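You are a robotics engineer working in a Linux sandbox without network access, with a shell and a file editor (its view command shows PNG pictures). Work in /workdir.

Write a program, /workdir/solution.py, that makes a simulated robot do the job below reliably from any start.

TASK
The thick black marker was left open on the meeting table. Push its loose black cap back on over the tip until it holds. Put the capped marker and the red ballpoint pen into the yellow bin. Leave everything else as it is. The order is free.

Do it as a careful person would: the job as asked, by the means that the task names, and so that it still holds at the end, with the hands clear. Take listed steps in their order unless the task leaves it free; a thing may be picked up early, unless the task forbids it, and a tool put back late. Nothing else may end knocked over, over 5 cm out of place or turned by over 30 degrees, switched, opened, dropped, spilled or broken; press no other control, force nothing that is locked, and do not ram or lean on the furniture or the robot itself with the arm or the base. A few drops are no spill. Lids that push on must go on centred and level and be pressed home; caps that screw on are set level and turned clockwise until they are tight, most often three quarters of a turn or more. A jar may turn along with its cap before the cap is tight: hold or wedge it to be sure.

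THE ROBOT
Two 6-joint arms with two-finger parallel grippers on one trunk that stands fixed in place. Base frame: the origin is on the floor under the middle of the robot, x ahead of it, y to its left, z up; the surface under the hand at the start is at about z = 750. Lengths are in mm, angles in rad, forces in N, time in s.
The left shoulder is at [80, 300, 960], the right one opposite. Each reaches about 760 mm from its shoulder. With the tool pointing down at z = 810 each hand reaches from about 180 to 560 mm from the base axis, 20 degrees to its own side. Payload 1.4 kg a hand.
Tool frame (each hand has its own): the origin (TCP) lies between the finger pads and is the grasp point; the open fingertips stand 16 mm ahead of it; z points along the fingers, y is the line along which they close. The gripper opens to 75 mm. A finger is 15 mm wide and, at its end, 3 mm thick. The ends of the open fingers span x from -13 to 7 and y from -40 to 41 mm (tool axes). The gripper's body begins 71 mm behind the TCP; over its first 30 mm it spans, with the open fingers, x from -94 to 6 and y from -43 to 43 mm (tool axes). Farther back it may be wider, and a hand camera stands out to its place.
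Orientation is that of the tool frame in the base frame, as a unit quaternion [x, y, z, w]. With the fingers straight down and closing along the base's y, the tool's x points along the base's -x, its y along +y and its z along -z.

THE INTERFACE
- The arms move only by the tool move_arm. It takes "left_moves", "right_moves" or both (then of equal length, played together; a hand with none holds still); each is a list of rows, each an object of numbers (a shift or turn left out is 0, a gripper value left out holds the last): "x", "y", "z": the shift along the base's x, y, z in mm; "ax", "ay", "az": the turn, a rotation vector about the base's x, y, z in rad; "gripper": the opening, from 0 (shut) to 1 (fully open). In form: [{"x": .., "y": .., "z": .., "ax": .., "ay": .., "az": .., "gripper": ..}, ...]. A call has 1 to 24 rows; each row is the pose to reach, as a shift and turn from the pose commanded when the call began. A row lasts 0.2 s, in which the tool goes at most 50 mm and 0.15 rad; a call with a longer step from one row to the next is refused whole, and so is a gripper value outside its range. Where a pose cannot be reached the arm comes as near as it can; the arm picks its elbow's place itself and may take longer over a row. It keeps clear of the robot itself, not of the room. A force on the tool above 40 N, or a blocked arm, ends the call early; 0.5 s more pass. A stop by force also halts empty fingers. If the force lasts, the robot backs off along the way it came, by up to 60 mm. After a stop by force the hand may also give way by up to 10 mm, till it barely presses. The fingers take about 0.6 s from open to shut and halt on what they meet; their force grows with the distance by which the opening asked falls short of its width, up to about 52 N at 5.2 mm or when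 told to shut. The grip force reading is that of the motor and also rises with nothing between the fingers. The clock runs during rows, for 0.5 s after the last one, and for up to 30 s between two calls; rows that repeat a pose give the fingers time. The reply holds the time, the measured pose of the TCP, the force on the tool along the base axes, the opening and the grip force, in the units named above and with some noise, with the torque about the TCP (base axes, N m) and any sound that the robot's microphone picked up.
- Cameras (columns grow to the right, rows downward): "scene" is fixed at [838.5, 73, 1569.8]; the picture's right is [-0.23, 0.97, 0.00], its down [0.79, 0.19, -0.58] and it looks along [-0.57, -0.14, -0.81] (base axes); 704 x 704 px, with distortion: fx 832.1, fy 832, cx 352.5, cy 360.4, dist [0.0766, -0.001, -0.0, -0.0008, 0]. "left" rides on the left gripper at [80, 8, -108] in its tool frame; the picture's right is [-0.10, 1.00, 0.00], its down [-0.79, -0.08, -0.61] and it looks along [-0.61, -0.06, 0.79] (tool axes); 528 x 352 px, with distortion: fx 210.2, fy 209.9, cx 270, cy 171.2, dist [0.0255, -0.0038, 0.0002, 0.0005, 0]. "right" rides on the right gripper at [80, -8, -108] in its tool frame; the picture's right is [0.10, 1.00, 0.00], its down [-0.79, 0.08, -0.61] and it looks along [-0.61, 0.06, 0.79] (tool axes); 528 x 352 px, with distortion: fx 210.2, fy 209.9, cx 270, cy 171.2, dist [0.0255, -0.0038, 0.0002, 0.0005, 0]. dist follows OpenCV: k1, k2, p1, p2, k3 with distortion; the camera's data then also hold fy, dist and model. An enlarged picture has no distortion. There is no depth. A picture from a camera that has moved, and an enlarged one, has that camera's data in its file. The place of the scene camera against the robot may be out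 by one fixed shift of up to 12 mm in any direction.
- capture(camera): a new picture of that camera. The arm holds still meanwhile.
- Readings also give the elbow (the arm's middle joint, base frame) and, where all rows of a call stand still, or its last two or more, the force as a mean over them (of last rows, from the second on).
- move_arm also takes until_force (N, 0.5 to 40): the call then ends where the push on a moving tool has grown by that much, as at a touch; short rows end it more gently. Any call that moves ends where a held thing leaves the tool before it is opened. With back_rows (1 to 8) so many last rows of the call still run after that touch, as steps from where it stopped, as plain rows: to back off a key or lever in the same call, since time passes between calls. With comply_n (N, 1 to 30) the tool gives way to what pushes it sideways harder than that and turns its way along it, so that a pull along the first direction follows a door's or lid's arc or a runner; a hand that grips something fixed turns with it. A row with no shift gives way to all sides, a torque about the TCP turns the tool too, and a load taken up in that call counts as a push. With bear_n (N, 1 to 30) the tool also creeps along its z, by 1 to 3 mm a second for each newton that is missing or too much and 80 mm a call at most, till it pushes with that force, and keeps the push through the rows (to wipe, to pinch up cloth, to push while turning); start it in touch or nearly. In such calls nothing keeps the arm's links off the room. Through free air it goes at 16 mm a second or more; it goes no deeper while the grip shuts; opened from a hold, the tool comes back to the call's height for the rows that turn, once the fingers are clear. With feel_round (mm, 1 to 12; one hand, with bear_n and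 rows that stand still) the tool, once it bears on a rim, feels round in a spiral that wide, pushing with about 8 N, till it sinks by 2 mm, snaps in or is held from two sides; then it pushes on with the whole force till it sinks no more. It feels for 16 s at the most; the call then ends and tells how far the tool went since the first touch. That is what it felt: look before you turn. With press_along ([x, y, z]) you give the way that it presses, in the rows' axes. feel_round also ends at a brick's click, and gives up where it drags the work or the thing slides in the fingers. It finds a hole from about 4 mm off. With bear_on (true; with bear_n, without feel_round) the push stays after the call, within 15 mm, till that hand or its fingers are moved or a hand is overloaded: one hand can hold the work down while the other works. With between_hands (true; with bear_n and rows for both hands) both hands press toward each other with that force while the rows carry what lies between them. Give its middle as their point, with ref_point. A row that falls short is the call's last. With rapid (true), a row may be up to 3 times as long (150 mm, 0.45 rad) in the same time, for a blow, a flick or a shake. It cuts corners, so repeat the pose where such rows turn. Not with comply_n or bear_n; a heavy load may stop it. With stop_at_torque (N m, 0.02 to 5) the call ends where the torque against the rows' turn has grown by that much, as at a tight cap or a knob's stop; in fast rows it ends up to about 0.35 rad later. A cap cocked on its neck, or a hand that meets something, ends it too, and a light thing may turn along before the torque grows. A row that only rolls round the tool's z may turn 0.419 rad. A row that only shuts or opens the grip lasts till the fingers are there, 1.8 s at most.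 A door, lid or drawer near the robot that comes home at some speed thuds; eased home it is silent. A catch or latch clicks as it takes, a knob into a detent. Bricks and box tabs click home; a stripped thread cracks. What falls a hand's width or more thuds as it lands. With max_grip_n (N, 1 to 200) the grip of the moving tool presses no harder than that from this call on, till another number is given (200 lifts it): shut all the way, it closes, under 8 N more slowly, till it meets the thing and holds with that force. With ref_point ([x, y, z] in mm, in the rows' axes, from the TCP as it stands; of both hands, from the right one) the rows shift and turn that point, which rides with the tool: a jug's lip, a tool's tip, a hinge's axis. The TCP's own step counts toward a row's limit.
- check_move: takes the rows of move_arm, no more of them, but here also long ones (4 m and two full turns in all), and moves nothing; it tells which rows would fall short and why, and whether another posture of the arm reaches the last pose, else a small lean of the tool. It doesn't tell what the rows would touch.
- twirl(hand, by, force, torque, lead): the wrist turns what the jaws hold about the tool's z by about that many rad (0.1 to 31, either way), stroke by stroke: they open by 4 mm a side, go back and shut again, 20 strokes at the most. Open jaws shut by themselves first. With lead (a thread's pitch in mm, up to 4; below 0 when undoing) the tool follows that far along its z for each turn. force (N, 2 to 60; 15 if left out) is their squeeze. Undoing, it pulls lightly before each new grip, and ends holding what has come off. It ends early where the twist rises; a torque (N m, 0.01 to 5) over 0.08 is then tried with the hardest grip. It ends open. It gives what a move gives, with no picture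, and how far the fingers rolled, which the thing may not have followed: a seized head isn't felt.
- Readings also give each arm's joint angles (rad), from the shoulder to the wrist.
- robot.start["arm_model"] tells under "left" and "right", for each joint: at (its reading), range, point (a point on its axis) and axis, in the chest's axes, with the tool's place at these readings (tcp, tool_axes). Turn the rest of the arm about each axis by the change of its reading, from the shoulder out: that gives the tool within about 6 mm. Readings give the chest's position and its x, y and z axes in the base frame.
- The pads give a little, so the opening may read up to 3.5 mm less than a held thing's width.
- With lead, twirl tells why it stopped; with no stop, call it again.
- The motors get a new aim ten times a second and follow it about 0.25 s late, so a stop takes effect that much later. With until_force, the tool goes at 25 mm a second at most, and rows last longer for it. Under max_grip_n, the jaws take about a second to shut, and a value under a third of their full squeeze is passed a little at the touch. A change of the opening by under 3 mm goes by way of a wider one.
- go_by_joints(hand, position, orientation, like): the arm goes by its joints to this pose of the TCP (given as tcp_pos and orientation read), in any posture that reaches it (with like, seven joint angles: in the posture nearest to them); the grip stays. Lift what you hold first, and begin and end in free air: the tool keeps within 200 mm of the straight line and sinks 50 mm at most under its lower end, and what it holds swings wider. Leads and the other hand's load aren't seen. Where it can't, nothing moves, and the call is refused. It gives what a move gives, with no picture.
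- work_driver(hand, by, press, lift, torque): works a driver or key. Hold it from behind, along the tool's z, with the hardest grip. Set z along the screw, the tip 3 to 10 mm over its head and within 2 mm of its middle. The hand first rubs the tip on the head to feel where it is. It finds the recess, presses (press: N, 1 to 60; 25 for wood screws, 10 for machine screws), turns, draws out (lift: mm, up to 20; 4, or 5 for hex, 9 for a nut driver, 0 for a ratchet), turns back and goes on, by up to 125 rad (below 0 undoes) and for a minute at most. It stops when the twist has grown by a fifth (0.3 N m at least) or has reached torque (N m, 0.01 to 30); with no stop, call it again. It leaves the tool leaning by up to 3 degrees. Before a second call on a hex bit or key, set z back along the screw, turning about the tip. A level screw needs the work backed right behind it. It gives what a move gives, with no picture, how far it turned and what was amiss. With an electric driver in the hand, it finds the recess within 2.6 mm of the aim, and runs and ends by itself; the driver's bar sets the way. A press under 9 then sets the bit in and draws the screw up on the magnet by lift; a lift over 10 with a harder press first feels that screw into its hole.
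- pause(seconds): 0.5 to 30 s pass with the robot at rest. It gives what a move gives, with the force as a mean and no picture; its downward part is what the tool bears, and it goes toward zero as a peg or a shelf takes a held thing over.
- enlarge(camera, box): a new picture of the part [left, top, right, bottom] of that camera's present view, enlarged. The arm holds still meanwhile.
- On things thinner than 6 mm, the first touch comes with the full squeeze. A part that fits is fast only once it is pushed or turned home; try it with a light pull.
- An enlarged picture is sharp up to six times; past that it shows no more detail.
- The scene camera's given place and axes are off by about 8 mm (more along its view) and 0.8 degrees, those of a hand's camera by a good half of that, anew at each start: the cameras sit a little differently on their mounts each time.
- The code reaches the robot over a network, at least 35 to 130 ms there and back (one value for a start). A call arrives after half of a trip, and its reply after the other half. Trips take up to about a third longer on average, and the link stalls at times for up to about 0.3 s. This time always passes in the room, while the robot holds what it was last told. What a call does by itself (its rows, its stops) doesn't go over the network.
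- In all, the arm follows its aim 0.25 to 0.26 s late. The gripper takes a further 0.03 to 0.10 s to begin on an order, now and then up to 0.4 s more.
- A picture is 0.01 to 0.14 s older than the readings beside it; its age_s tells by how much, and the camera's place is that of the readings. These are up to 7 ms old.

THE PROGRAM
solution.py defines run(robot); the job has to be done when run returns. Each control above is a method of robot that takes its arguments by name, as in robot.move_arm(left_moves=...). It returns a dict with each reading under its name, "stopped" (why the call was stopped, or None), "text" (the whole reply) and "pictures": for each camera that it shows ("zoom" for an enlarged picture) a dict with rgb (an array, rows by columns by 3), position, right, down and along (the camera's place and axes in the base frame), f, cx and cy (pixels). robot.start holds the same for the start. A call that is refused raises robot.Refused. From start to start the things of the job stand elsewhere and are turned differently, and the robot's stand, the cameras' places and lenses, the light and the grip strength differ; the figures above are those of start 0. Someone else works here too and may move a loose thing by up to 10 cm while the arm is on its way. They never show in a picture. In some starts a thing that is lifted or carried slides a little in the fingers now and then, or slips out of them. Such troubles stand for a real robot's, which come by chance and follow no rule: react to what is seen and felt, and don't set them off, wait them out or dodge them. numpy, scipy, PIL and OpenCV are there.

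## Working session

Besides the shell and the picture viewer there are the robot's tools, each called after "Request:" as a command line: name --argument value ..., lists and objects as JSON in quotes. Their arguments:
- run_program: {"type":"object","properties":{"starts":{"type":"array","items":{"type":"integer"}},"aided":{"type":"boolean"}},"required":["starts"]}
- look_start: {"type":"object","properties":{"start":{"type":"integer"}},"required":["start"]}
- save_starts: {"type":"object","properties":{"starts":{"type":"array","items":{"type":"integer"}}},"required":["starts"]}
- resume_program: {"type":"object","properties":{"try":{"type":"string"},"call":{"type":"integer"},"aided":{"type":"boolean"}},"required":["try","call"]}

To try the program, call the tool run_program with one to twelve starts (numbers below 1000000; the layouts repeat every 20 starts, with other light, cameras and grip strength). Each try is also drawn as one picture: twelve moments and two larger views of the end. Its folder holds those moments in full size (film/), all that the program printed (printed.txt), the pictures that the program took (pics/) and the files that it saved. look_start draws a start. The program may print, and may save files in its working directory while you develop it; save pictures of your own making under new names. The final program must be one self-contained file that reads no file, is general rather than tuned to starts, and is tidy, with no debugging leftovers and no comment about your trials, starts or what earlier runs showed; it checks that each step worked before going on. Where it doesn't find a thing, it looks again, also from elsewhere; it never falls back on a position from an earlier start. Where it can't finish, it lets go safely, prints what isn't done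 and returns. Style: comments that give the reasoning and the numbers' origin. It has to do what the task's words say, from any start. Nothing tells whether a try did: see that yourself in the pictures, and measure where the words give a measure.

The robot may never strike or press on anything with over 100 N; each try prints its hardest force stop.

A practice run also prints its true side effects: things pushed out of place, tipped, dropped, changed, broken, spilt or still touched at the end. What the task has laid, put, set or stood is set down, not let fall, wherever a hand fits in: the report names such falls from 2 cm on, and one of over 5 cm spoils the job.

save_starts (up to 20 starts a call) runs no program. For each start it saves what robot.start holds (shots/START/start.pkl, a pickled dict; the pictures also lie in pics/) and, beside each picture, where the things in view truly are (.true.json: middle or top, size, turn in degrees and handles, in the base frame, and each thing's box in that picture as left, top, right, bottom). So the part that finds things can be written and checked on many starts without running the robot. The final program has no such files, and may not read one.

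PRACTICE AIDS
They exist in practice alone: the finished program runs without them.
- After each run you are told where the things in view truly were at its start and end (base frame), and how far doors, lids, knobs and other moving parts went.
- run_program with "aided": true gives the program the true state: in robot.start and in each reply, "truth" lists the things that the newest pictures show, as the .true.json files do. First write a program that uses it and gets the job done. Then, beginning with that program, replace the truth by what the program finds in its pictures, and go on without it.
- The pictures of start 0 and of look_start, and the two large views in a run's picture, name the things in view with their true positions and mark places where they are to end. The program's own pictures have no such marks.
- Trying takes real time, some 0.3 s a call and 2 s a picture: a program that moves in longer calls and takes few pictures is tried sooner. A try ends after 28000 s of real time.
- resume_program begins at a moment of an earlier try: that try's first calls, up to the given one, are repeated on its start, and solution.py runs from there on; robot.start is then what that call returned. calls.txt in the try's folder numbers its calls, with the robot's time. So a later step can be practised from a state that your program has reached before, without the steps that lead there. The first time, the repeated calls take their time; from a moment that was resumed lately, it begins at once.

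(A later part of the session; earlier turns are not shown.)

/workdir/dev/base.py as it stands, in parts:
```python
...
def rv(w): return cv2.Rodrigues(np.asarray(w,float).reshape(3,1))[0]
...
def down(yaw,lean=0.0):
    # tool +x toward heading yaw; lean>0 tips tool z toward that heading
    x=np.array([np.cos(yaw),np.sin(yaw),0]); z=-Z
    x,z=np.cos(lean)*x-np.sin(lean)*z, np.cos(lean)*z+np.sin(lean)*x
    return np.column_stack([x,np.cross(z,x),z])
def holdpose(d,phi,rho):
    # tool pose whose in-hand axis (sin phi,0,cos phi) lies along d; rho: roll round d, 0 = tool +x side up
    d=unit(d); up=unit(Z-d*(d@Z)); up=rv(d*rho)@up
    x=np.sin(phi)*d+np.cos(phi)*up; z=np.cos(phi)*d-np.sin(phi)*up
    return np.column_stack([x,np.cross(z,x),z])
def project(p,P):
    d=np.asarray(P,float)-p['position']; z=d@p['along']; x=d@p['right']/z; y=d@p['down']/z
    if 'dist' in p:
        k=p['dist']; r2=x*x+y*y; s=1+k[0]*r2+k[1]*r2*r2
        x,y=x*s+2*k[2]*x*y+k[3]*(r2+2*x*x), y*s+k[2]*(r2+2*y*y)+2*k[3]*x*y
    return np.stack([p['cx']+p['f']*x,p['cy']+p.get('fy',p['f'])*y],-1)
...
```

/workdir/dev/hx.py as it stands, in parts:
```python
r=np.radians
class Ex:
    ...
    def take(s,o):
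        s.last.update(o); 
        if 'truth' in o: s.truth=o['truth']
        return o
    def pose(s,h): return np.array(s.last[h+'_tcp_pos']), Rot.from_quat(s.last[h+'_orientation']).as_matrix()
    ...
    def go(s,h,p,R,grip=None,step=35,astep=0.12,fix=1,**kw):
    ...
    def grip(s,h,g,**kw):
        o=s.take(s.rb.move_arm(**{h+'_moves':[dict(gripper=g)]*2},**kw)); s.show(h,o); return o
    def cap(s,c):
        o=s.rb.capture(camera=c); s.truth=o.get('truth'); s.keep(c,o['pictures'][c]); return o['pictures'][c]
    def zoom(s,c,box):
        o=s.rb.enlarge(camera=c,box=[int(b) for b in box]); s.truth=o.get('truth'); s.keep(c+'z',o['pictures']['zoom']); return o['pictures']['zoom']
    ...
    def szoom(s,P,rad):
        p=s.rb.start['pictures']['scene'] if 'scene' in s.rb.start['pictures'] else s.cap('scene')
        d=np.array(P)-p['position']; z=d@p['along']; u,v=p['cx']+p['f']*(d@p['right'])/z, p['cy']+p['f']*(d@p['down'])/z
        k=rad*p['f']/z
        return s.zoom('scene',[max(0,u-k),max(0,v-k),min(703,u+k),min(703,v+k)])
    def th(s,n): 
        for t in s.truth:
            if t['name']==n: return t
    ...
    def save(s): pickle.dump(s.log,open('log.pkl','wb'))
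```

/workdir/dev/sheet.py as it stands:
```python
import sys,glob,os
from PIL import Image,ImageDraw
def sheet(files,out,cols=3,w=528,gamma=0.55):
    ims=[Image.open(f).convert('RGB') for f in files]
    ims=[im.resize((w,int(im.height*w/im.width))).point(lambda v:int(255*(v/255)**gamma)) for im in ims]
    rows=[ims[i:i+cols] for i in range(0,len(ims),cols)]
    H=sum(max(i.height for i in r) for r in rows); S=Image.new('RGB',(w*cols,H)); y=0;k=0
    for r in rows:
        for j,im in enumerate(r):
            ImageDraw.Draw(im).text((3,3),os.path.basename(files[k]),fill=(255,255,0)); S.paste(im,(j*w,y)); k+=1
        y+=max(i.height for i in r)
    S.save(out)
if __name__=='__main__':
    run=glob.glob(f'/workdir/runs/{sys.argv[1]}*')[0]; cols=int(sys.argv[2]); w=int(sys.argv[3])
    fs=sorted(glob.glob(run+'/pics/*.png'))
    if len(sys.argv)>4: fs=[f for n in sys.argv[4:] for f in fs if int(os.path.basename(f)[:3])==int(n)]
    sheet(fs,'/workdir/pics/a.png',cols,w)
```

Request:
resume_program --try "003_start1" --call 36 --aided true

```text
start 1: the program ran to its end; ended at 51 s after 32 calls; force stops 0; side effects: black marker is still touched; black marker/cap is still touched; picture: runs/004_start1/film.png
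truly, at the start (base frame, mm): permanent marker middle [369.0, 152.0, 758.0], turned -97.0 degrees; parts bin middle [601.0, -35.0, 805.0], turned 9.0 degrees; ballpoint pen middle [424.0, -187.0, 755.0], turned -70.0 degrees; red pen button middle [358.0, -212.0, 755.0], slid to -0.0 (shut 0.0, open 5.0); pencil middle [510.0, 219.0, 754.0], turned -85.0 degrees; marker cap middle [351.0, -50.0, 771.0], turned -90.0 degrees; ballpoint pen middle [620.0, 645.0, 755.0], turned 169.0 degrees
truly, at the end (base frame, mm): permanent marker middle [347.0, 83.0, 813.0], turned -104.0 degrees; parts bin middle [601.0, -35.0, 805.0], turned 9.0 degrees; ballpoint pen middle [424.0, -187.0, 755.0], turned -70.0 degrees; marker cap middle [332.0, 40.0, 843.0], turned -109.0 degrees; pencil middle [510.0, 219.0, 754.0], turned -85.0 degrees; red pen button middle [358.0, -212.0, 755.0], slid to -0.0 (shut 0.0, open 5.0); cable box lid middle [756.0, -50.0, 748.0], turned to -0.0 degrees (shut 0.0, open 105.0)
truly, parts that move: red pen button slides from 0 (shut) to 5 (open) mm: -0 at the start, -0 to -0 on the way, -0 at the end; cable box lid turns from 0 (shut) to 105 (open) degrees: -0 at the start, -0 to -0 on the way, -0 at the end
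oot_top_z': [776.0, 867.0]}
   T marker cap {'centre': [324.0, 23.0, 858.0], 'yaw': -109.0, 'tilt': 55, 'foot_top_z': [839.0, 877.0]}
right 45.6 [321.5  18.2 860.7] err None None F [-2.0, -2.4, 1.2] gap 16.8 54.2 None []
left 45.6 [346.5  72.  837.7] err None None F [1.8, 0.7, -2.0] gap 15.6 54.1 None []
   T permanent marker {'centre': [342.0, 73.0, 822.0], 'yaw': -105.0, 'tilt': 56, 'foot_top_z': [776.0, 867.0]}
   T marker cap {'centre': [325.0, 27.0, 855.0], 'yaw': -109.0, 'tilt': 55, 'foot_top_z': [836.0, 875.0]}
right 46.7 [322.7  21.4 857.8] err None None F [-2.7, -3.0, 1.4] gap 16.8 54.1 None []
left 46.7 [346.5  72.2 837.2] err None None F [1.1, 0.6, -2.9] gap 15.6 54.3 None []
   T permanent marker {'centre': [342.0, 73.0, 821.0], 'yaw': -105.0, 'tilt': 56, 'foot_top_z': [776.0, 867.0]}
   T marker cap {'centre': [326.0, 30.0, 852.0], 'yaw': -109.0, 'tilt': 55, 'foot_top_z': [833.0, 872.0]}
right 47.8 [323.7  23.9 854.9] err None None F [-2.9, -3.9, 1.9] gap 16.8 53.5 None ['heard: snap']
left 47.8 [346.4  73.4 835.1] err None None F [1.9, 0.9, -1.9] gap 15.6 54.4 None ['heard: snap']
   T permanent marker {'centre': [343.0, 75.0, 819.0], 'yaw': -105.0, 'tilt': 57, 'foot_top_z': [774.0, 864.0]}
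   T marker cap {'centre': [327.0, 32.0, 849.0], 'yaw': -109.0, 'tilt': 55, 'foot_top_z': [830.0, 869.0]}
right 48.9 [325.4  26.2 853.8] err None None F [-3.1, -6.0, 2.1] gap 16.8 53.9 None []
left 48.9 [347.7  75.3 834.2] err None None F [2.2, 2.9, -2.7] gap 15.6 54.2 None []
   T permanent marker {'centre': [344.0, 77.0, 818.0], 'yaw': -104.0, 'tilt': 57, 'foot_top_z': [773.0, 863.0]}
   T marker cap {'centre': [329.0, 34.0, 848.0], 'yaw': -109.0, 'tilt': 55, 'foot_top_z': [829.0, 868.0]}
right 49.9 [327.4  29.4 851.9] err None None F [-4.3, -9.1, 4.5] gap 16.8 54.3 None []
left 49.9 [349.4  78.4 832.7] err None None F [2.9, 5.2, -3.7] gap 15.6 53.5 None []
   T permanent marker {'centre': [346.0, 81.0, 816.0], 'yaw': -104.0, 'tilt': 58, 'foot_top_z': [772.0, 861.0]}
   T marker cap {'centre': [331.0, 38.0, 846.0], 'yaw': -109.0, 'tilt': 55, 'foot_top_z': [827.0, 866.0]}
right 51.0 [328.4  32.3 848.6] err None None F [-3.6, -9.3, 5.0] gap 16.8 53.7 None []
left 51.0 [350.   81.  829.9] err None None F [2.4, 4.9, -2.4] gap 15.6 53.6 None []
   T permanent marker {'centre': [347.0, 83.0, 813.0], 'yaw': -104.0, 'tilt': 58, 'foot_top_z': [769.0, 857.0]}
   T marker cap {'centre': [332.0, 40.0, 843.0], 'yaw': -109.0, 'tilt': 55, 'foot_top_z': [824.0, 863.0]}
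```

```bash
cd /workdir; grep -v -E '^(left_|right_|chest|time)' runs/004_start1/printed.txt | cut -c1-170 | head -42; ls runs/004_start1/pics | grep png | tr '\n' ' '; python3 dev/sheet.py 004 4 400 $(ls runs/004_start1/pics | grep zoom.png | cut -c1-3 | tail -11 | head -8)
```

```text
right 34.0 [319.1  -2.2 886. ] err [-0.5 -1.  -4.8] [-0.4  0.6  0. ] F [-1.8, -0.4, -3.2] gap 16.8 54.1 None []
right 34.8 [319.1  -1.8 887.9] err [-0.5 -0.6 -2.9] [-0.2  0.4  0.1] F [1.2, 0.8, -2.5] gap 16.8 53.7 None []
left 35.6 [346.1  73.2 824.5] err [ -2.8   0.5 -13.3] [ 0.2  1.1 -0.2] F [1.8, 0.3, -3.4] gap 15.6 54.3 None []
left 36.4 [346.7  72.3 837.6] err [-2.2 -0.4 -0.2] [ 0.   0.3 -0.4] F [3.3, -0.4, -2.8] gap 15.6 53.6 None []
   T permanent marker {'centre': [342.0, 73.0, 821.0], 'yaw': -105.0, 'tilt': 56, 'foot_top_z': [776.0, 867.0]}
   T marker cap {'centre': [322.0, 7.0, 882.0], 'yaw': -109.0, 'tilt': 55, 'foot_top_z': [863.0, 902.0]}
[[-0.94  0.2   0.28]
 [ 0.34  0.54  0.77]
 [ 0.    0.82 -0.58]]
[-0.27935955 -0.76069652  0.58591727] [ 0.27793817  0.76929923 -0.57526434]
lateral [-5.54163638 -3.81185309 -7.59112706]
right 37.5 [315.2  -3.6 885. ] err [1.5 1.9 4.7] [ 0.3 -0.4 -0.1] F [2.5, 1.4, 0.0] gap 16.8 53.9 None []
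right 38.2 [315.2  -5.3 883.7] err [1.5 0.2 3.4] [ 0.2 -0.5 -0.1] F [0.3, 0.2, 1.9] gap 16.8 53.7 None []
   T permanent marker {'centre': [342.0, 73.0, 821.0], 'yaw': -105.0, 'tilt': 56, 'foot_top_z': [776.0, 867.0]}
   T marker cap {'centre': [318.0, 4.0, 878.0], 'yaw': -109.0, 'tilt': 55, 'foot_top_z': [859.0, 898.0]}
[[-0.94  0.19  0.28]
 [ 0.34  0.54  0.77]
 [-0.01  0.82 -0.57]]
[-0.27935955 -0.76069652  0.58591727] [ 0.28468143  0.77093143 -0.5697554 ]
lateral [-1.9788096  -1.65095273 -3.08690911]
right 39.5 [314.6  -4.  879.6] err None None F [-2.0, -1.4, 1.6] gap 16.8 54.3 None []
left 39.5 [346.5  72.1 837.6] err None None F [1.2, 0.7, -2.3] gap 15.6 54.0 None []
right 40.5 [314.4  -1.8 874.8] err None None F [-4.0, -3.6, 1.0] gap 16.8 54.3 None []
left 40.5 [346.5  72.1 837.6] err None None F [1.7, 0.8, -3.0] gap 15.6 53.9 None []
right 41.5 [315.9   2.1 872.7] err None None F [-2.3, -1.9, 2.3] gap 16.8 53.9 None []
left 41.5 [346.5  72.1 837.6] err None None F [1.0, 0.3, -1.8] gap 15.6 53.6 None []
right 42.5 [317.4   6.6 869.5] err None None F [-2.4, -2.6, 1.3] gap 16.8 54.1 None []
left 42.5 [346.5  72.1 837.7] err None None F [1.2, -0.2, -2.3] gap 15.6 54.0 None []
right 43.5 [318.9  10.6 866.3] err None None F [-2.5, -2.1, 1.3] gap 16.8 54.2 None []
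left 43.5 [346.5  72.  837.7] err None None F [2.3, 1.1, -1.8] gap 15.6 54.1 None []
right 44.5 [320.3  14.4 863.3] err None None F [-2.8, -1.5, 1.7] gap 16.8 54.2 None []
left 44.5 [346.5  72.  837.7] err None None F [2.4, -0.2, -2.5] gap 15.6 53.7 None []
   T permanent marker {'centre': [342.0, 73.0, 822.0], 'yaw': -105.0, 'tilt': 56, 'foot_top_z': [776.0, 867.0]}
   T marker cap {'centre': [324.0, 23.0, 858.0], 'yaw': -109.0, 'tilt': 55, 'foot_top_z': [839.0, 877.0]}
right 45.6 [321.5  18.2 860.7] err None None F [-2.0, -2.4, 1.2] gap 16.8 54.2 None []
left 45.6 [346.5  72.  837.7] err None None F [1.8, 0.7, -2.0] gap 15.6 54.1 None []
   T permanent marker {'centre': [342.0, 73.0, 822.0], 'yaw': -105.0, 'tilt': 56, 'foot_top_z': [776.0, 867.0]}
   T marker cap {'centre': [325.0, 27.0, 855.0], 'yaw': -109.0, 'tilt': 55, 'foot_top_z': [836.0, 875.0]}
right 46.7 [322.7  21.4 857.8] err None None F [-2.7, -3.0, 1.4] gap 16.8 54.1 None []
left 46.7 [346.5  72.2 837.2] err None None F [1.1, 0.6, -2.9] gap 15.6 54.3 None []
   T permanent marker {'centre': [342.0, 73.0, 821.0], 'yaw': -105.0, 'tilt': 56, 'foot_top_z': [776.0, 867.0]}
   T marker cap {'centre': [326.0, 30.0, 852.0], 'yaw': -109.0, 'tilt': 55, 'foot_top_z': [833.0, 872.0]}
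049_zoom.png 050_zoom.png 051_scene.png 054_zoom.png 055_zoom.png 056_scene.png 064_zoom.png 066_zoom.png 068_zoom.png 070_zoom.png 072_zoom.png 075_zoom.png 077_zoom.png 
```

View /workdir/pics/a.png

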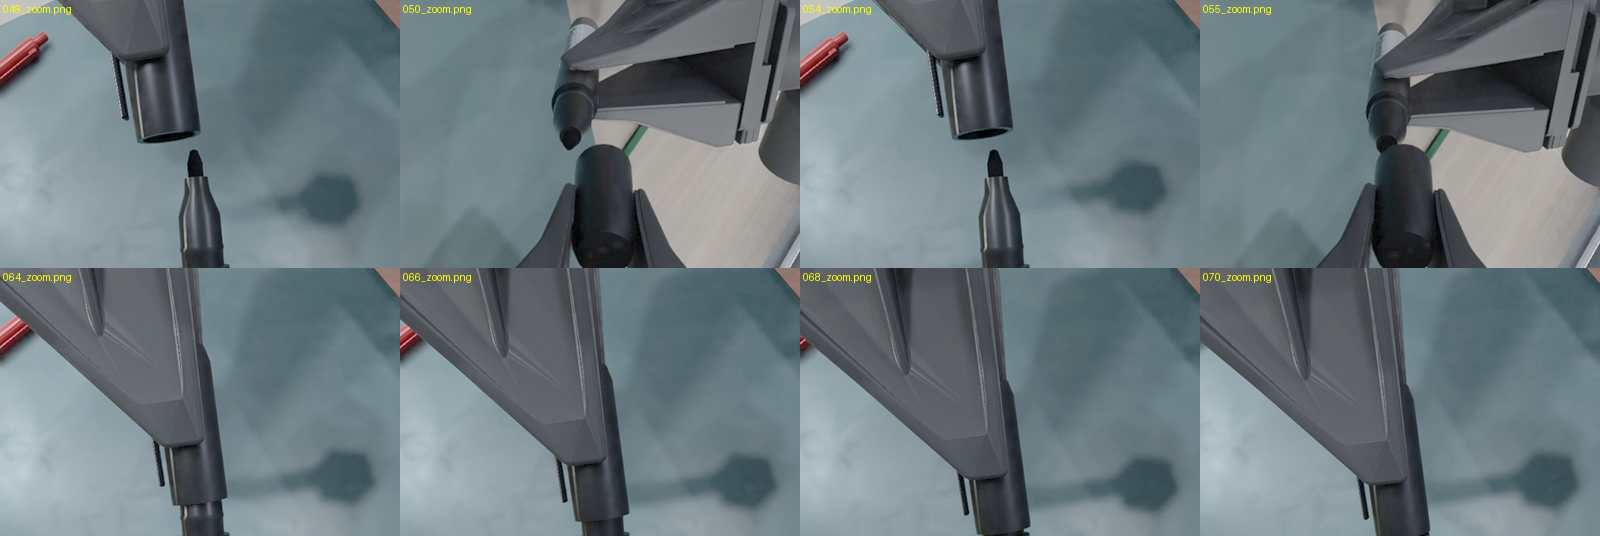

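```bash
cd /workdir; head -14 runs/004_start1/calls.txt | tail -3; sed -n 37,52p runs/004_start1/calls.txt | tr '\n' ';'; cat > dev/e3.py <<'EOF'
def run(robot):
    e=Ex(robot); e.show0=e.show; e.show=lambda *a,**k:None
    e.take(robot.pause(seconds=0.5))
    pR0,RR0=e.pose('right'); pL0,RL0=e.pose('left')
    def state():
        e.cap('left')
        pR,RR=e.pose('right'); pL,RL=e.pose('left')
        m=e.th('permanent marker'); c=e.th('marker cap')
        if c is None or m is None: e.cap('scene'); m=e.th('permanent marker'); c=e.th('marker cap')
        a=RL@np.array([np.sin(r(70)),0.0,np.cos(r(70))])
        return np.array(m['centre']),np.array(c['centre']),a,RR,(m['yaw'],m['tilt'],c['yaw'],c['tilt'])
    for name,w,off in [('x+9',(9,0),(0,0)),('y+9',(0,9),(0,0)),('y-9',(0,-9),(0,0)),('x-9',(-9,0),(0,0)),('x-16',(-16,0),(0,0)),('y+16',(0,16),(0,0))]:
        R=RR0@rv(r([w[0],w[1],0]))
        m,c,a,RR,_=state(); pR,_=e.pose('right')
        mouth=pR+RR[:,2]*33
        e.go('right',mouth-R[:,2]*33,R)
        for it in range(2):
            m,c,a,RR,_=state(); pR,_=e.pose('right')
            err=(m+a*(68+6))-(c+RR[:,2]*21)
            if np.linalg.norm(err)>1.5: e.go('right',pR+err,R,fix=0)
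        m,c,a,RR,ang=state(); print(name,'start err',((m+a*74)-(c+RR[:,2]*21)).round(1),ang)
        e.zoom('left',[170,0,370,200])
        tot=0
        for k in range(6):
            n=12 if k==0 else 2
            o=e.take(robot.move_arm(right_moves=[dict(zip('xyz',-a*j*3.0)) for j in range(1,n+1)])); tot+=3*n
            heard=[l for l in o['text'].split('\n') if l.startswith('heard')]
            print('  ',tot,'FR %.1f FL %.1f'%(np.dot(o['right_contact_force'],a),np.dot(o['left_contact_force'],a)),heard,o['stopped'])
            if heard: break
        m,c,a,RR,ang=state(); print('   gap %.1f'%((c-m)@a),ang)
        e.zoom('left',[170,0,370,200])
        for k in range(9):
            o=e.take(robot.move_arm(right_moves=[dict(zip('xyz',a*j*4.0)) for j in (1,2)])); tot-=8
            heard=[l for l in o['text'].split('\n') if l.startswith('heard')]
            print('   pull',tot,'FR %.1f FL %.1f'%(np.dot(o['right_contact_force'],a),np.dot(o['left_contact_force'],a)),heard,o['stopped'])
            if heard: break
        e.take(robot.move_arm(right_moves=[dict(zip('xyz',a*(-0)*j)) for j in (1,2)]))
        m,c,a,RR,ang=state(); pR,_=e.pose('right'); g=(c-m)@a
        e.go('right',pR+a*(100-g),RR,fix=0,step=8)
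        m,c,a,RR,ang=state(); print('   gap %.1f'%((c-m)@a),ang)
        if (c-m)@a<85: print('still on'); break
EOF
cat dev/base.py dev/hx.py dev/e3.py > solution.py
```

```text
12 11.7 s capture
13 12.9 s move_arm
14 13.7 s move_arm
37 33.2 s pause;38 34.0 s move_arm;39 34.8 s move_arm;40 35.6 s move_arm;41 36.4 s move_arm;42 36.5 s enlarge;43 36.6 s enlarge;44 36.6 s capture;45 37.5 s move_arm;46 38.2 s move_arm;47 38.3 s enlarge;48 38.4 s enlarge;49 38.5 s capture;50 39.5 s move_arm;51 40.5 s move_arm;52 41.5 s move_arm;
```

Request:
resume_program --try "004_start1" --call 46 --aided true

```text
start 1: the program ran to its end; ended at 176 s after 179 calls; force stops 0; side effects: black marker is still touched; black marker/cap is still touched; picture: runs/005_start1/film.png
truly, at the start (base frame, mm): permanent marker middle [369.0, 152.0, 758.0], turned -97.0 degrees; parts bin middle [601.0, -35.0, 805.0], turned 9.0 degrees; ballpoint pen middle [424.0, -187.0, 755.0], turned -70.0 degrees; red pen button middle [358.0, -212.0, 755.0], slid to -0.0 (shut 0.0, open 5.0); pencil middle [510.0, 219.0, 754.0], turned -85.0 degrees; marker cap middle [351.0, -50.0, 771.0], turned -90.0 degrees; ballpoint pen middle [620.0, 645.0, 755.0], turned 169.0 degrees
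truly, at the end (base frame, mm): permanent marker middle [343.0, 74.0, 820.0], turned -100.0 degrees; parts bin middle [601.0, -35.0, 805.0], turned 9.0 degrees; ballpoint pen middle [424.0, -187.0, 755.0], turned -70.0 degrees; marker cap middle [318.0, -6.0, 876.0], turned -108.0 degrees; pencil middle [510.0, 219.0, 754.0], turned -85.0 degrees; red pen button middle [358.0, -212.0, 755.0], slid to -0.0 (shut 0.0, open 5.0); cable box lid middle [756.0, -50.0, 748.0], turned to -0.0 degrees (shut 0.0, open 105.0)
truly, parts that move: red pen button slides from 0 (shut) to 5 (open) mm: -0 at the start, -0 to -0 on the way, -0 at the end; cable box lid turns from 0 (shut) to 105 (open) degrees: -0 at the start, -0 to -0 on the way, -0 at the end
 FR -5.1 FL -0.5 [] None
   gap 99.4 (-105.0, 55, -109.0, 55)
y-9 start err [-0.5 -1.  -1.6] (-105.0, 55, -108.0, 56)
   36 FR 3.3 FL -1.0 [] None
   42 FR 4.2 FL -1.6 [] None
   48 FR 6.1 FL -1.8 [] None
   54 FR 7.1 FL -3.2 [] None
   60 FR 9.2 FL -4.8 [] None
   66 FR 13.1 FL -6.2 [] None
   gap 55.2 (-103.0, 60, -110.0, 54)
   pull 58 FR -1.1 FL -5.8 [] None
   pull 50 FR -3.8 FL -3.7 [] None
   pull 42 FR -4.0 FL -3.7 [] None
   pull 34 FR -5.2 FL -1.5 [] None
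   pull 26 FR -4.9 FL -1.5 [] None
   pull 18 FR -4.2 FL -2.3 [] None
   pull 10 FR -6.1 FL -2.9 [] None
   pull 2 FR -4.4 FL -1.0 [] None
   pull -6 FR -4.4 FL -2.0 [] None
   gap 100.6 (-104.0, 56, -109.0, 56)
x-9 start err [-2.1 -1.3 -2.4] (-104.0, 56, -106.0, 65)
   36 FR 3.9 FL -2.4 [] None
   42 FR 5.7 FL -1.9 [] None
   48 FR 6.8 FL -2.7 [] None
   54 FR 10.6 FL -4.4 [] None
   60 FR 9.5 FL -5.0 ['heard: snap'] None
   gap 53.8 (-104.0, 61, -109.0, 64)
   pull 52 FR -0.8 FL -5.0 [] None
   pull 44 FR -3.5 FL -1.1 [] None
   pull 36 FR -5.6 FL -0.4 [] None
   pull 28 FR -8.5 FL 0.4 [] None
   pull 20 FR -10.0 FL 3.3 [] None
   pull 12 FR -11.1 FL 4.9 [] None
   pull 4 FR -13.8 FL 6.1 [] None
   pull -4 FR -3.6 FL -0.5 ['heard: pop'] None
   gap 100.7 (-101.0, 63, -107.0, 64)
x-16 start err [ 0.8  0.2 -0.5] (-101.0, 63, -107.0, 71)
   36 FR 7.3 FL -2.0 [] None
   42 FR 8.6 FL -4.4 [] None
   48 FR 5.2 FL -2.6 [] None
   54 FR 5.5 FL -2.4 [] None
   60 FR 6.2 FL -2.5 [] None
   66 FR 6.5 FL -3.3 [] None
   gap 50.4 (-99.0, 67, -104.0, 74)
   pull 58 FR -4.1 FL -1.7 [] None
   pull 50 FR -4.0 FL -1.4 [] None
   pull 42 FR -4.6 FL -1.5 [] None
   pull 34 FR -4.3 FL -0.5 [] None
   pull 26 FR -3.4 FL -0.7 [] None
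   pull 18 FR -3.9 FL -0.1 [] None
   pull 10 FR -3.5 FL -0.7 [] None
   pull 2 FR -4.3 FL -1.3 [] None
   pull -6 FR -5.3 FL -1.5 [] None
   gap 102.8 (-100.0, 65, -108.0, 72)
y+16 start err [ 0.3 -1.7 -0.6] (-100.0, 65, -108.0, 56)
   36 FR 3.7 FL -0.9 [] None
   42 FR 4.6 FL -1.7 [] None
   48 FR 6.6 FL -2.7 [] None
   54 FR 7.8 FL -2.8 [] None
   60 FR 4.6 FL -2.1 [] None
   66 FR 4.5 FL -3.2 [] None
   gap 38.7 (-99.0, 67, -107.0, 58)
   pull 58 FR -5.1 FL -0.3 [] None
   pull 50 FR -3.9 FL -1.5 [] None
   pull 42 FR -3.7 FL -1.4 [] None
   pull 34 FR -3.4 FL -0.8 [] None
   pull 26 FR -4.1 FL -1.3 [] None
   pull 18 FR -3.6 FL -1.3 [] None
   pull 10 FR -2.9 FL -1.3 [] None
   pull 2 FR -4.8 FL -0.8 [] None
   pull -6 FR -3.8 FL -0.3 [] None
   gap 100.7 (-100.0, 65, -108.0, 56)
```

```bash
cd /workdir; head -36 runs/005_start1/printed.txt | cut -c1-90; python3 dev/sheet.py 005 6 260 $(ls runs/005_start1/pics | grep zoom.png | cut -c1-3 | tail -12)
```

```text
x+9 start err [ 1.1 -0.5 -1.1] (-105.0, 56, -109.0, 46)
   36 FR 3.4 FL -0.9 [] None
   42 FR 5.8 FL -3.9 [] None
   48 FR 7.2 FL -3.3 [] None
   54 FR 7.7 FL -4.2 [] None
   60 FR 10.3 FL -5.3 [] None
   66 FR 11.0 FL -6.7 [] None
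   gap 58.3 (-104.0, 60, -109.0, 45)
   pull 58 FR 1.6 FL -6.7 [] None
   pull 50 FR -0.0 FL -5.2 [] None
   pull 42 FR -2.4 FL -3.3 [] None
   pull 34 FR -6.2 FL -2.4 [] None
   pull 26 FR -2.7 FL -2.2 [] None
   pull 18 FR -3.4 FL -1.9 [] None
   pull 10 FR -3.7 FL -1.7 [] None
   pull 2 FR -5.3 FL -0.8 [] None
   pull -6 FR -3.3 FL -2.0 [] None
   gap 99.7 (-106.0, 55, -108.0, 46)
y+9 start err [-2.4  0.6 -1.7] (-105.0, 55, -108.0, 56)
   36 FR 4.3 FL -1.8 [] None
   42 FR 5.2 FL -2.6 [] None
   48 FR 9.2 FL -3.8 [] None
   54 FR 9.5 FL -3.6 [] None
   60 FR 10.5 FL -5.7 [] None
   66 FR 10.7 FL -5.6 [] None
   gap 56.9 (-105.0, 60, -111.0, 55)
   pull 58 FR 1.3 FL -5.4 [] None
   pull 50 FR -2.5 FL -5.3 [] None
   pull 42 FR -2.7 FL -3.3 [] None
   pull 34 FR -4.2 FL -2.2 [] None
   pull 26 FR -6.1 FL -0.8 [] None
   pull 18 FR -2.9 FL -2.0 [] None
   pull 10 FR -3.5 FL -0.4 [] None
   pull 2 FR -3.7 FL -1.2 [] None
   pull -6 FR -5.1 FL -0.5 [] None
   gap 99.4 (-105.0, 55, -109.0, 55)
```

View /workdir/pics/a.png

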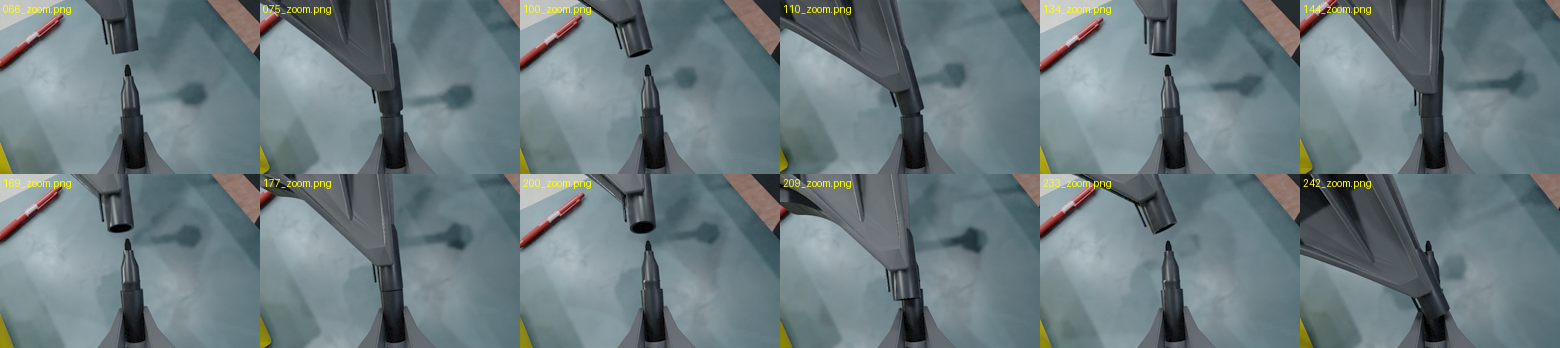

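```bash
cd /workdir
cat > dev/e4.py <<'EOF'
def run(robot):
    e=Ex(robot); e.show=lambda *a,**k:None
    b=e.th('parts bin'); B=np.array(b['centre'])
    for g in (1,0.55,0.1):
        e.take(robot.move_arm(left_moves=[dict(gripper=g)]*3,right_moves=[dict(gripper=g)]*3))
        for h in ('left','right'): e.zoom(h,[190,110,350,217]); e.cap(h)
    e.grip('left',0.5); e.grip('right',1)
    e.szoom(B,170); e.cap('scene')
    # right camera round the bin and things
    for p,yaw,lean in (([400,-100,950],180,-10),([430,-60,960],180,0),([380,-20,930],215,0),([400,-150,930],250,0),([350,-100,900],270,0),([350,-100,900],140,0),([351,-50,830],180,-25),([400,-200,820],200,0)):
        e.go('right',p,down(r(yaw),r(lean))); e.cap('right')
    e.go('right',[400,-200,900],down(r(200)),fix=0);e.go('right',[398,-320,900],down(r(180)),fix=0)
    for p,yaw,lean in (([400,150,950],180,-10),([380,100,930],145,0),([370,150,900],110,0),([370,150,880],230,0),([370,150,880],255,20),([369,152,810],113,0)):
        e.go('left',p,down(r(yaw),r(lean))); e.cap('left')
    # left hand side-on for the scene camera
    e.go('left',[369,152,900],down(r(113)),fix=0)
    for p,R in (([380,100,930],holdpose([0,-1,-0.3],0,r(0))@rv([0,0,r(180)])),([380,100,930],holdpose([0,-1,-0.3],0,r(-110))),([380,100,900],down(r(90)))):
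        e.go('left',p,R); pp,RR=e.pose('left'); e.szoom(pp+RR@[-20,0,-110],170)
    e.save()
EOF
cat dev/base.py dev/hx.py dev/e4.py > solution.py
```

```text
(no output)
```

Request:
run_program --starts '[7,4]' --aided true

```text
start 7: the program ran to its end; ended at 69 s after 73 calls; force stops 0; side effects: none; picture: runs/006_start7/film.png
truly, at the start (base frame, mm): permanent marker middle [369.0, 152.0, 758.0], turned -97.0 degrees; parts bin middle [542.0, -11.0, 805.0], turned 0.0 degrees; ballpoint pen middle [424.0, -187.0, 755.0], turned -70.0 degrees; red pen button middle [358.0, -212.0, 755.0], slid to -0.0 (shut 0.0, open 5.0); pencil middle [510.0, 219.0, 754.0], turned -85.0 degrees; marker cap middle [351.0, -50.0, 771.0], turned -90.0 degrees; ballpoint pen middle [620.0, 645.0, 755.0], turned 169.0 degrees
truly, at the end (base frame, mm): permanent marker middle [369.0, 152.0, 758.0], turned -97.0 degrees; parts bin middle [491.0, -10.0, 805.0], turned 0.0 degrees; ballpoint pen middle [424.0, -187.0, 755.0], turned -70.0 degrees; red pen button middle [358.0, -212.0, 755.0], slid to -0.0 (shut 0.0, open 5.0); marker cap middle [351.0, -50.0, 771.0], turned -90.0 degrees; pencil middle [510.0, 219.0, 754.0], turned -85.0 degrees; cable box lid middle [756.0, -50.0, 748.0], turned to -0.0 degrees (shut 0.0, open 105.0)
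truly, parts that move: red pen button slides from 0 (shut) to 5 (open) mm: -0 at the start, -0 to -0 on the way, -0 at the end; cable box lid turns from 0 (shut) to 105 (open) degrees: -0 at the start, -0 to -0 on the way, -0 at the end

start 4: the program ran to its end; ended at 69 s after 73 calls; force stops 0; side effects: none; picture: runs/006_start4/film.png
truly, at the start (base frame, mm): permanent marker middle [369.0, 152.0, 758.0], turned -97.0 degrees; parts bin middle [591.0, -94.0, 805.0], turned -93.0 degrees; ballpoint pen middle [424.0, -187.0, 755.0], turned -70.0 degrees; red pen button middle [358.0, -212.0, 755.0], slid to -0.0 (shut 0.0, open 5.0); pencil middle [510.0, 219.0, 754.0], turned -85.0 degrees; marker cap middle [351.0, -50.0, 771.0], turned -90.0 degrees; ballpoint pen middle [620.0, 645.0, 755.0], turned 169.0 degrees
truly, at the end (base frame, mm): permanent marker middle [369.0, 152.0, 758.0], turned -97.0 degrees; parts bin middle [591.0, -94.0, 805.0], turned -93.0 degrees; ballpoint pen middle [424.0, -187.0, 755.0], turned -70.0 degrees; red pen button middle [358.0, -212.0, 755.0], slid to -0.0 (shut 0.0, open 5.0); marker cap middle [351.0, -50.0, 771.0], turned -90.0 degrees; pencil middle [510.0, 219.0, 754.0], turned -85.0 degrees; cable box lid middle [756.0, -50.0, 748.0], turned to -0.0 degrees (shut 0.0, open 105.0)
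truly, parts that move: red pen button slides from 0 (shut) to 5 (open) mm: -0 at the start, -0 to -0 on the way, -0 at the end; cable box lid turns from 0 (shut) to 105 (open) degrees: -0 at the start, -0 to -0 on the way, -0 at the end
```

```bash
cd /workdir; cat > dev/t3.py <<'EOF'
from base import *
def g(im,gm=0.55): return (255*(im/255.)**gm).astype(np.uint8)
L=pickle.load(open('../runs/006_start4/log.pkl','rb'))
print([(i,x['cam']) for i,x in enumerate(L)])
def tool(x,h): return np.array(x['last'][h+'_tcp_pos']),Rot.from_quat(x['last'][h+'_orientation']).as_matrix()
ims=[]
for x in L[-3:]:
    im=g(x['pic']['rgb']).copy(); p,R=tool(x,'left')
    for xx in range(-120,121,20):
        for zz in range(-260,21,20):
            pass
    ims.append(cv2.resize(im,(600,600)))
top=np.hstack(ims)
bot=np.hstack([cv2.resize(g(L[i]['pic']['rgb']),(600,402)) for i in (0,4,8)])
cv2.imwrite('../pics/a.png',np.vstack([top,bot])[...,::-1])
EOF
cd dev; python3 t3.py
```

```text
[(0, 'leftz'), (1, 'left'), (2, 'rightz'), (3, 'right'), (4, 'leftz'), (5, 'left'), (6, 'rightz'), (7, 'right'), (8, 'leftz'), (9, 'left'), (10, 'rightz'), (11, 'right'), (12, 'scenez'), (13, 'scene'), (14, 'right'), (15, 'right'), (16, 'right'), (17, 'right'), (18, 'right'), (19, 'right'), (20, 'right'), (21, 'right'), (22, 'left'), (23, 'left'), (24, 'left'), (25, 'left'), (26, 'left'), (27, 'left'), (28, 'scenez'), (29, 'scenez'), (30, 'scenez')]
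```

View /workdir/pics/a.png

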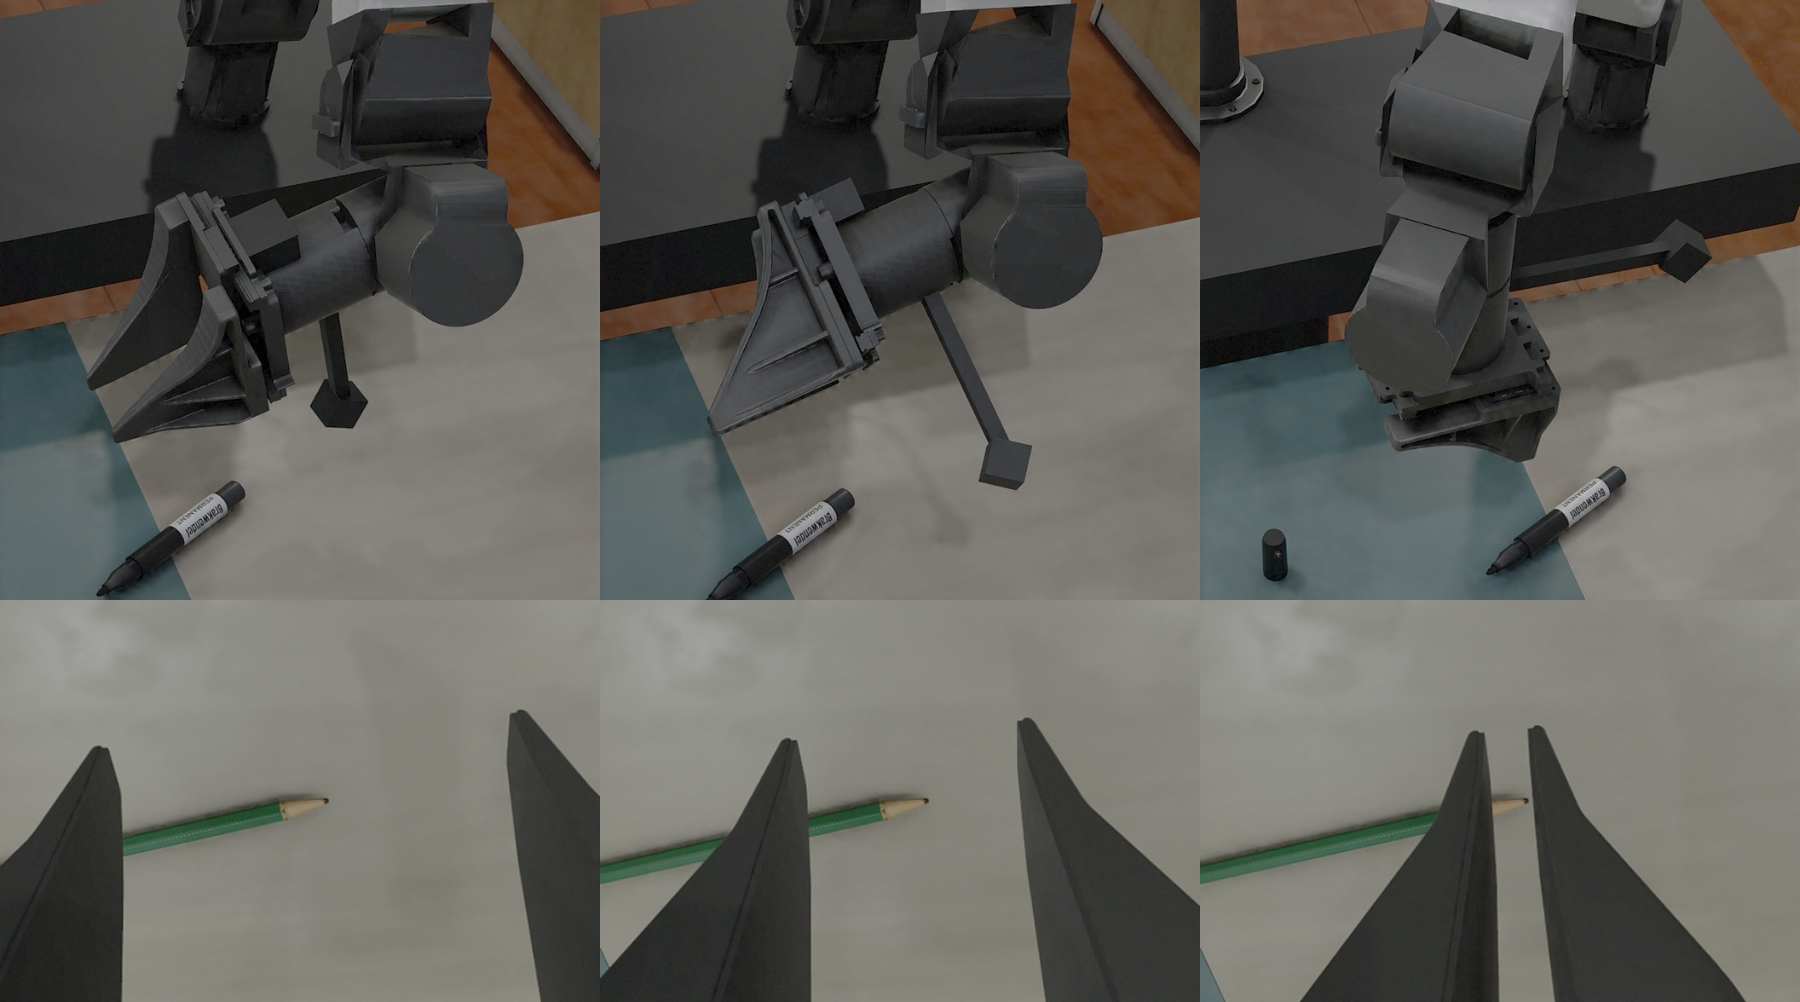

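```bash
cd /workdir; cat > dev/t4.py <<'EOF'
from base import *
from scipy.optimize import least_squares
from scipy import ndimage as ndi
def tool(x,h): return np.array(x['last'][h+'_tcp_pos']),Rot.from_quat(x['last'][h+'_orientation']).as_matrix()
D=[]
for k,run in enumerate(('006_start4','006_start7')):
    L=pickle.load(open(f'../runs/{run}/log.pkl','rb'))
    for i in (0,4,8,2,6,10):
        x=L[i]; h=x['cam'][:-1]; p,R=tool(x,h); pic=dict(x['pic'])
        pic['position']=R.T@(pic['position']-p)
        for a in('right','down','along'): pic[a]=R.T@pic[a]
        if i in(0,2): print(h,pic['position'].round(2),pic['right'].round(4),pic['along'].round(4),pic['f'],pic['cx'],pic['cy'])
        g=cv2.GaussianBlur(pic['rgb'].astype(np.float32).max(2),(0,0),1)
        D.append((k*2+(h=='right'),pic,x['last'][h+'_finger_gap'],g))
def samples(V,gap,sg):
    P=V.copy(); P[:,1]=sg*(P[:,1]+gap/2); out=[];tan=[]
    for a,b in zip(P[:-1],P[1:]):
        for t in np.linspace(0.1,0.9,8): out.append(a+(b-a)*t); tan.append(b-a)
    return np.array(out),np.array(tan)
def unpack(v):
    V=np.zeros((7,3)); V[:4]=v[:12].reshape(4,3); V[4:,[0,2]]=v[12:18].reshape(3,2); return V,v[18:].reshape(4,3)
V0=np.array([[4,16,-30],[5,7,-7],[6,2.5,15],[6,1,16],[5,0,16],[-13,0,16],[-45,0,-15.]])
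v=np.r_[V0[:4].ravel(),V0[4:,[0,2]].ravel(),np.zeros(12)]; v0=v.copy()
for rng in (30,20,12,8,5,4,3,3):
    V,T=unpack(v); obs=[]
    for k,pic,gap,g in D:
        for sg in(-1,1):
            P,t=samples(V,gap,sg); uv=project(pic,P+T[k]); d=project(pic,P+T[k]+0.01*t)-uv; d/=np.linalg.norm(d,axis=1)[:,None]
            n=np.c_[d[:,1],-d[:,0]]*(-sg); s=np.arange(-rng,rng+.1,.5)
            Q=uv[:,None]+s[None,:,None]*n[:,None]; prof=ndi.map_coordinates(g,[Q[...,1],Q[...,0]],order=1,cval=np.nan)
            gr=np.nan_to_num(np.gradient(prof,axis=1)); j=gr.argmax(1); ok=gr.max(1)>1.5
            obs.append((k,pic,gap,sg,uv+s[j][:,None]*n,n,ok))
    def res(v):
        V,T=unpack(v); out=[]
        for k,pic,gap,sg,q,n,ok in obs:
            out.append((((project(pic,samples(V,gap,sg)[0]+T[k])-q)*n).sum(1))[ok])
        return np.r_[np.concatenate(out),(v-v0)[:18]/4,T.ravel()/3,(V[3,2]-16)*5,(V[3,0]-6)*2]
    r=least_squares(res,v,loss='soft_l1'); v=r.x
print(unpack(v)[0].round(1),unpack(v)[1].round(1),np.median(abs(r.fun)))
V,T=unpack(v); ims=[]
for k,pic,gap,g in D[::3]+D[2::6]:
    im=(255*(pic['rgb']/255.)**.55).astype(np.uint8).copy()
    for sg in(-1,1):
        for u in project(pic,samples(V,gap,sg)[0]+T[k]): cv2.circle(im,(int(round(u[0])),int(round(u[1]))),1,(255,0,0),-1)
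    ims.append(im[:352])
L=pickle.load(open(f'../runs/006_start4/log.pkl','rb'));L7=pickle.load(open(f'../runs/006_start7/log.pkl','rb'))
G=lambda im:(255*(im/255.)**.7).astype(np.uint8)
cv2.imwrite('../pics/a.png',np.vstack([np.hstack(ims[1:4]),np.hstack([cv2.resize(G(l[12]['pic']['rgb']),(792,792)) for l in (L,L7)])])[...,::-1])
print(L[12]['pic']['rgb'].shape,L7[12]['pic']['rgb'].shape)
print([[t['centre'] for t in x['truth'] if t['name']=='parts bin'] for x in L7[12:23]])
EOF
cd dev; python3 t4.py
```

```text
left [  79.79    8.42 -108.08] [-0.0991  0.995   0.0012] [-0.6083 -0.0616  0.7913] 695.9 264.1 202.3
right [  79.55   -8.86 -107.71] [ 0.0949  0.9955 -0.0013] [-0.6091  0.0592  0.7909] 695.9 264.1 202.3
left [  79.5     8.07 -108.44] [-9.750e-02  9.951e-01 -5.000e-04] [-0.6098 -0.0593  0.7904] 695.9 264.1 202.3
right [  81.11   -7.5  -107.88] [0.0969 0.9953 0.0011] [-0.6107  0.0584  0.7897] 695.9 264.1 202.3
[[  4.8  16.1 -29.9]
 [  5.1   7.8 -10.4]
 [  5.3   3.   15.8]
 [  5.9   1.8  16. ]
 [  4.5   0.   16.9]
 [ -8.1   0.   15.8]
 [-31.8   0.  -18.6]] [[-0.3  1.9  3.4]
 [-4.  -3.6 -4.7]
 [ 1.  -3.6  2.2]
 [ 0.3  2.   0.8]] 0.5058649891905234
(704, 704, 3) (704, 704, 3)
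[[[542.0, -11.0, 805.0]], [[542.0, -11.0, 805.0]], [[542.0, -11.0, 805.0]], [[542.0, -11.0, 805.0]], [[542.0, -11.0, 805.0]], [[542.0, -11.0, 805.0]], [[542.0, -11.0, 805.0]], [[542.0, -11.0, 805.0]], [[542.0, -11.0, 805.0]], [[542.0, -11.0, 805.0]], [[542.0, -11.0, 805.0]]]
```

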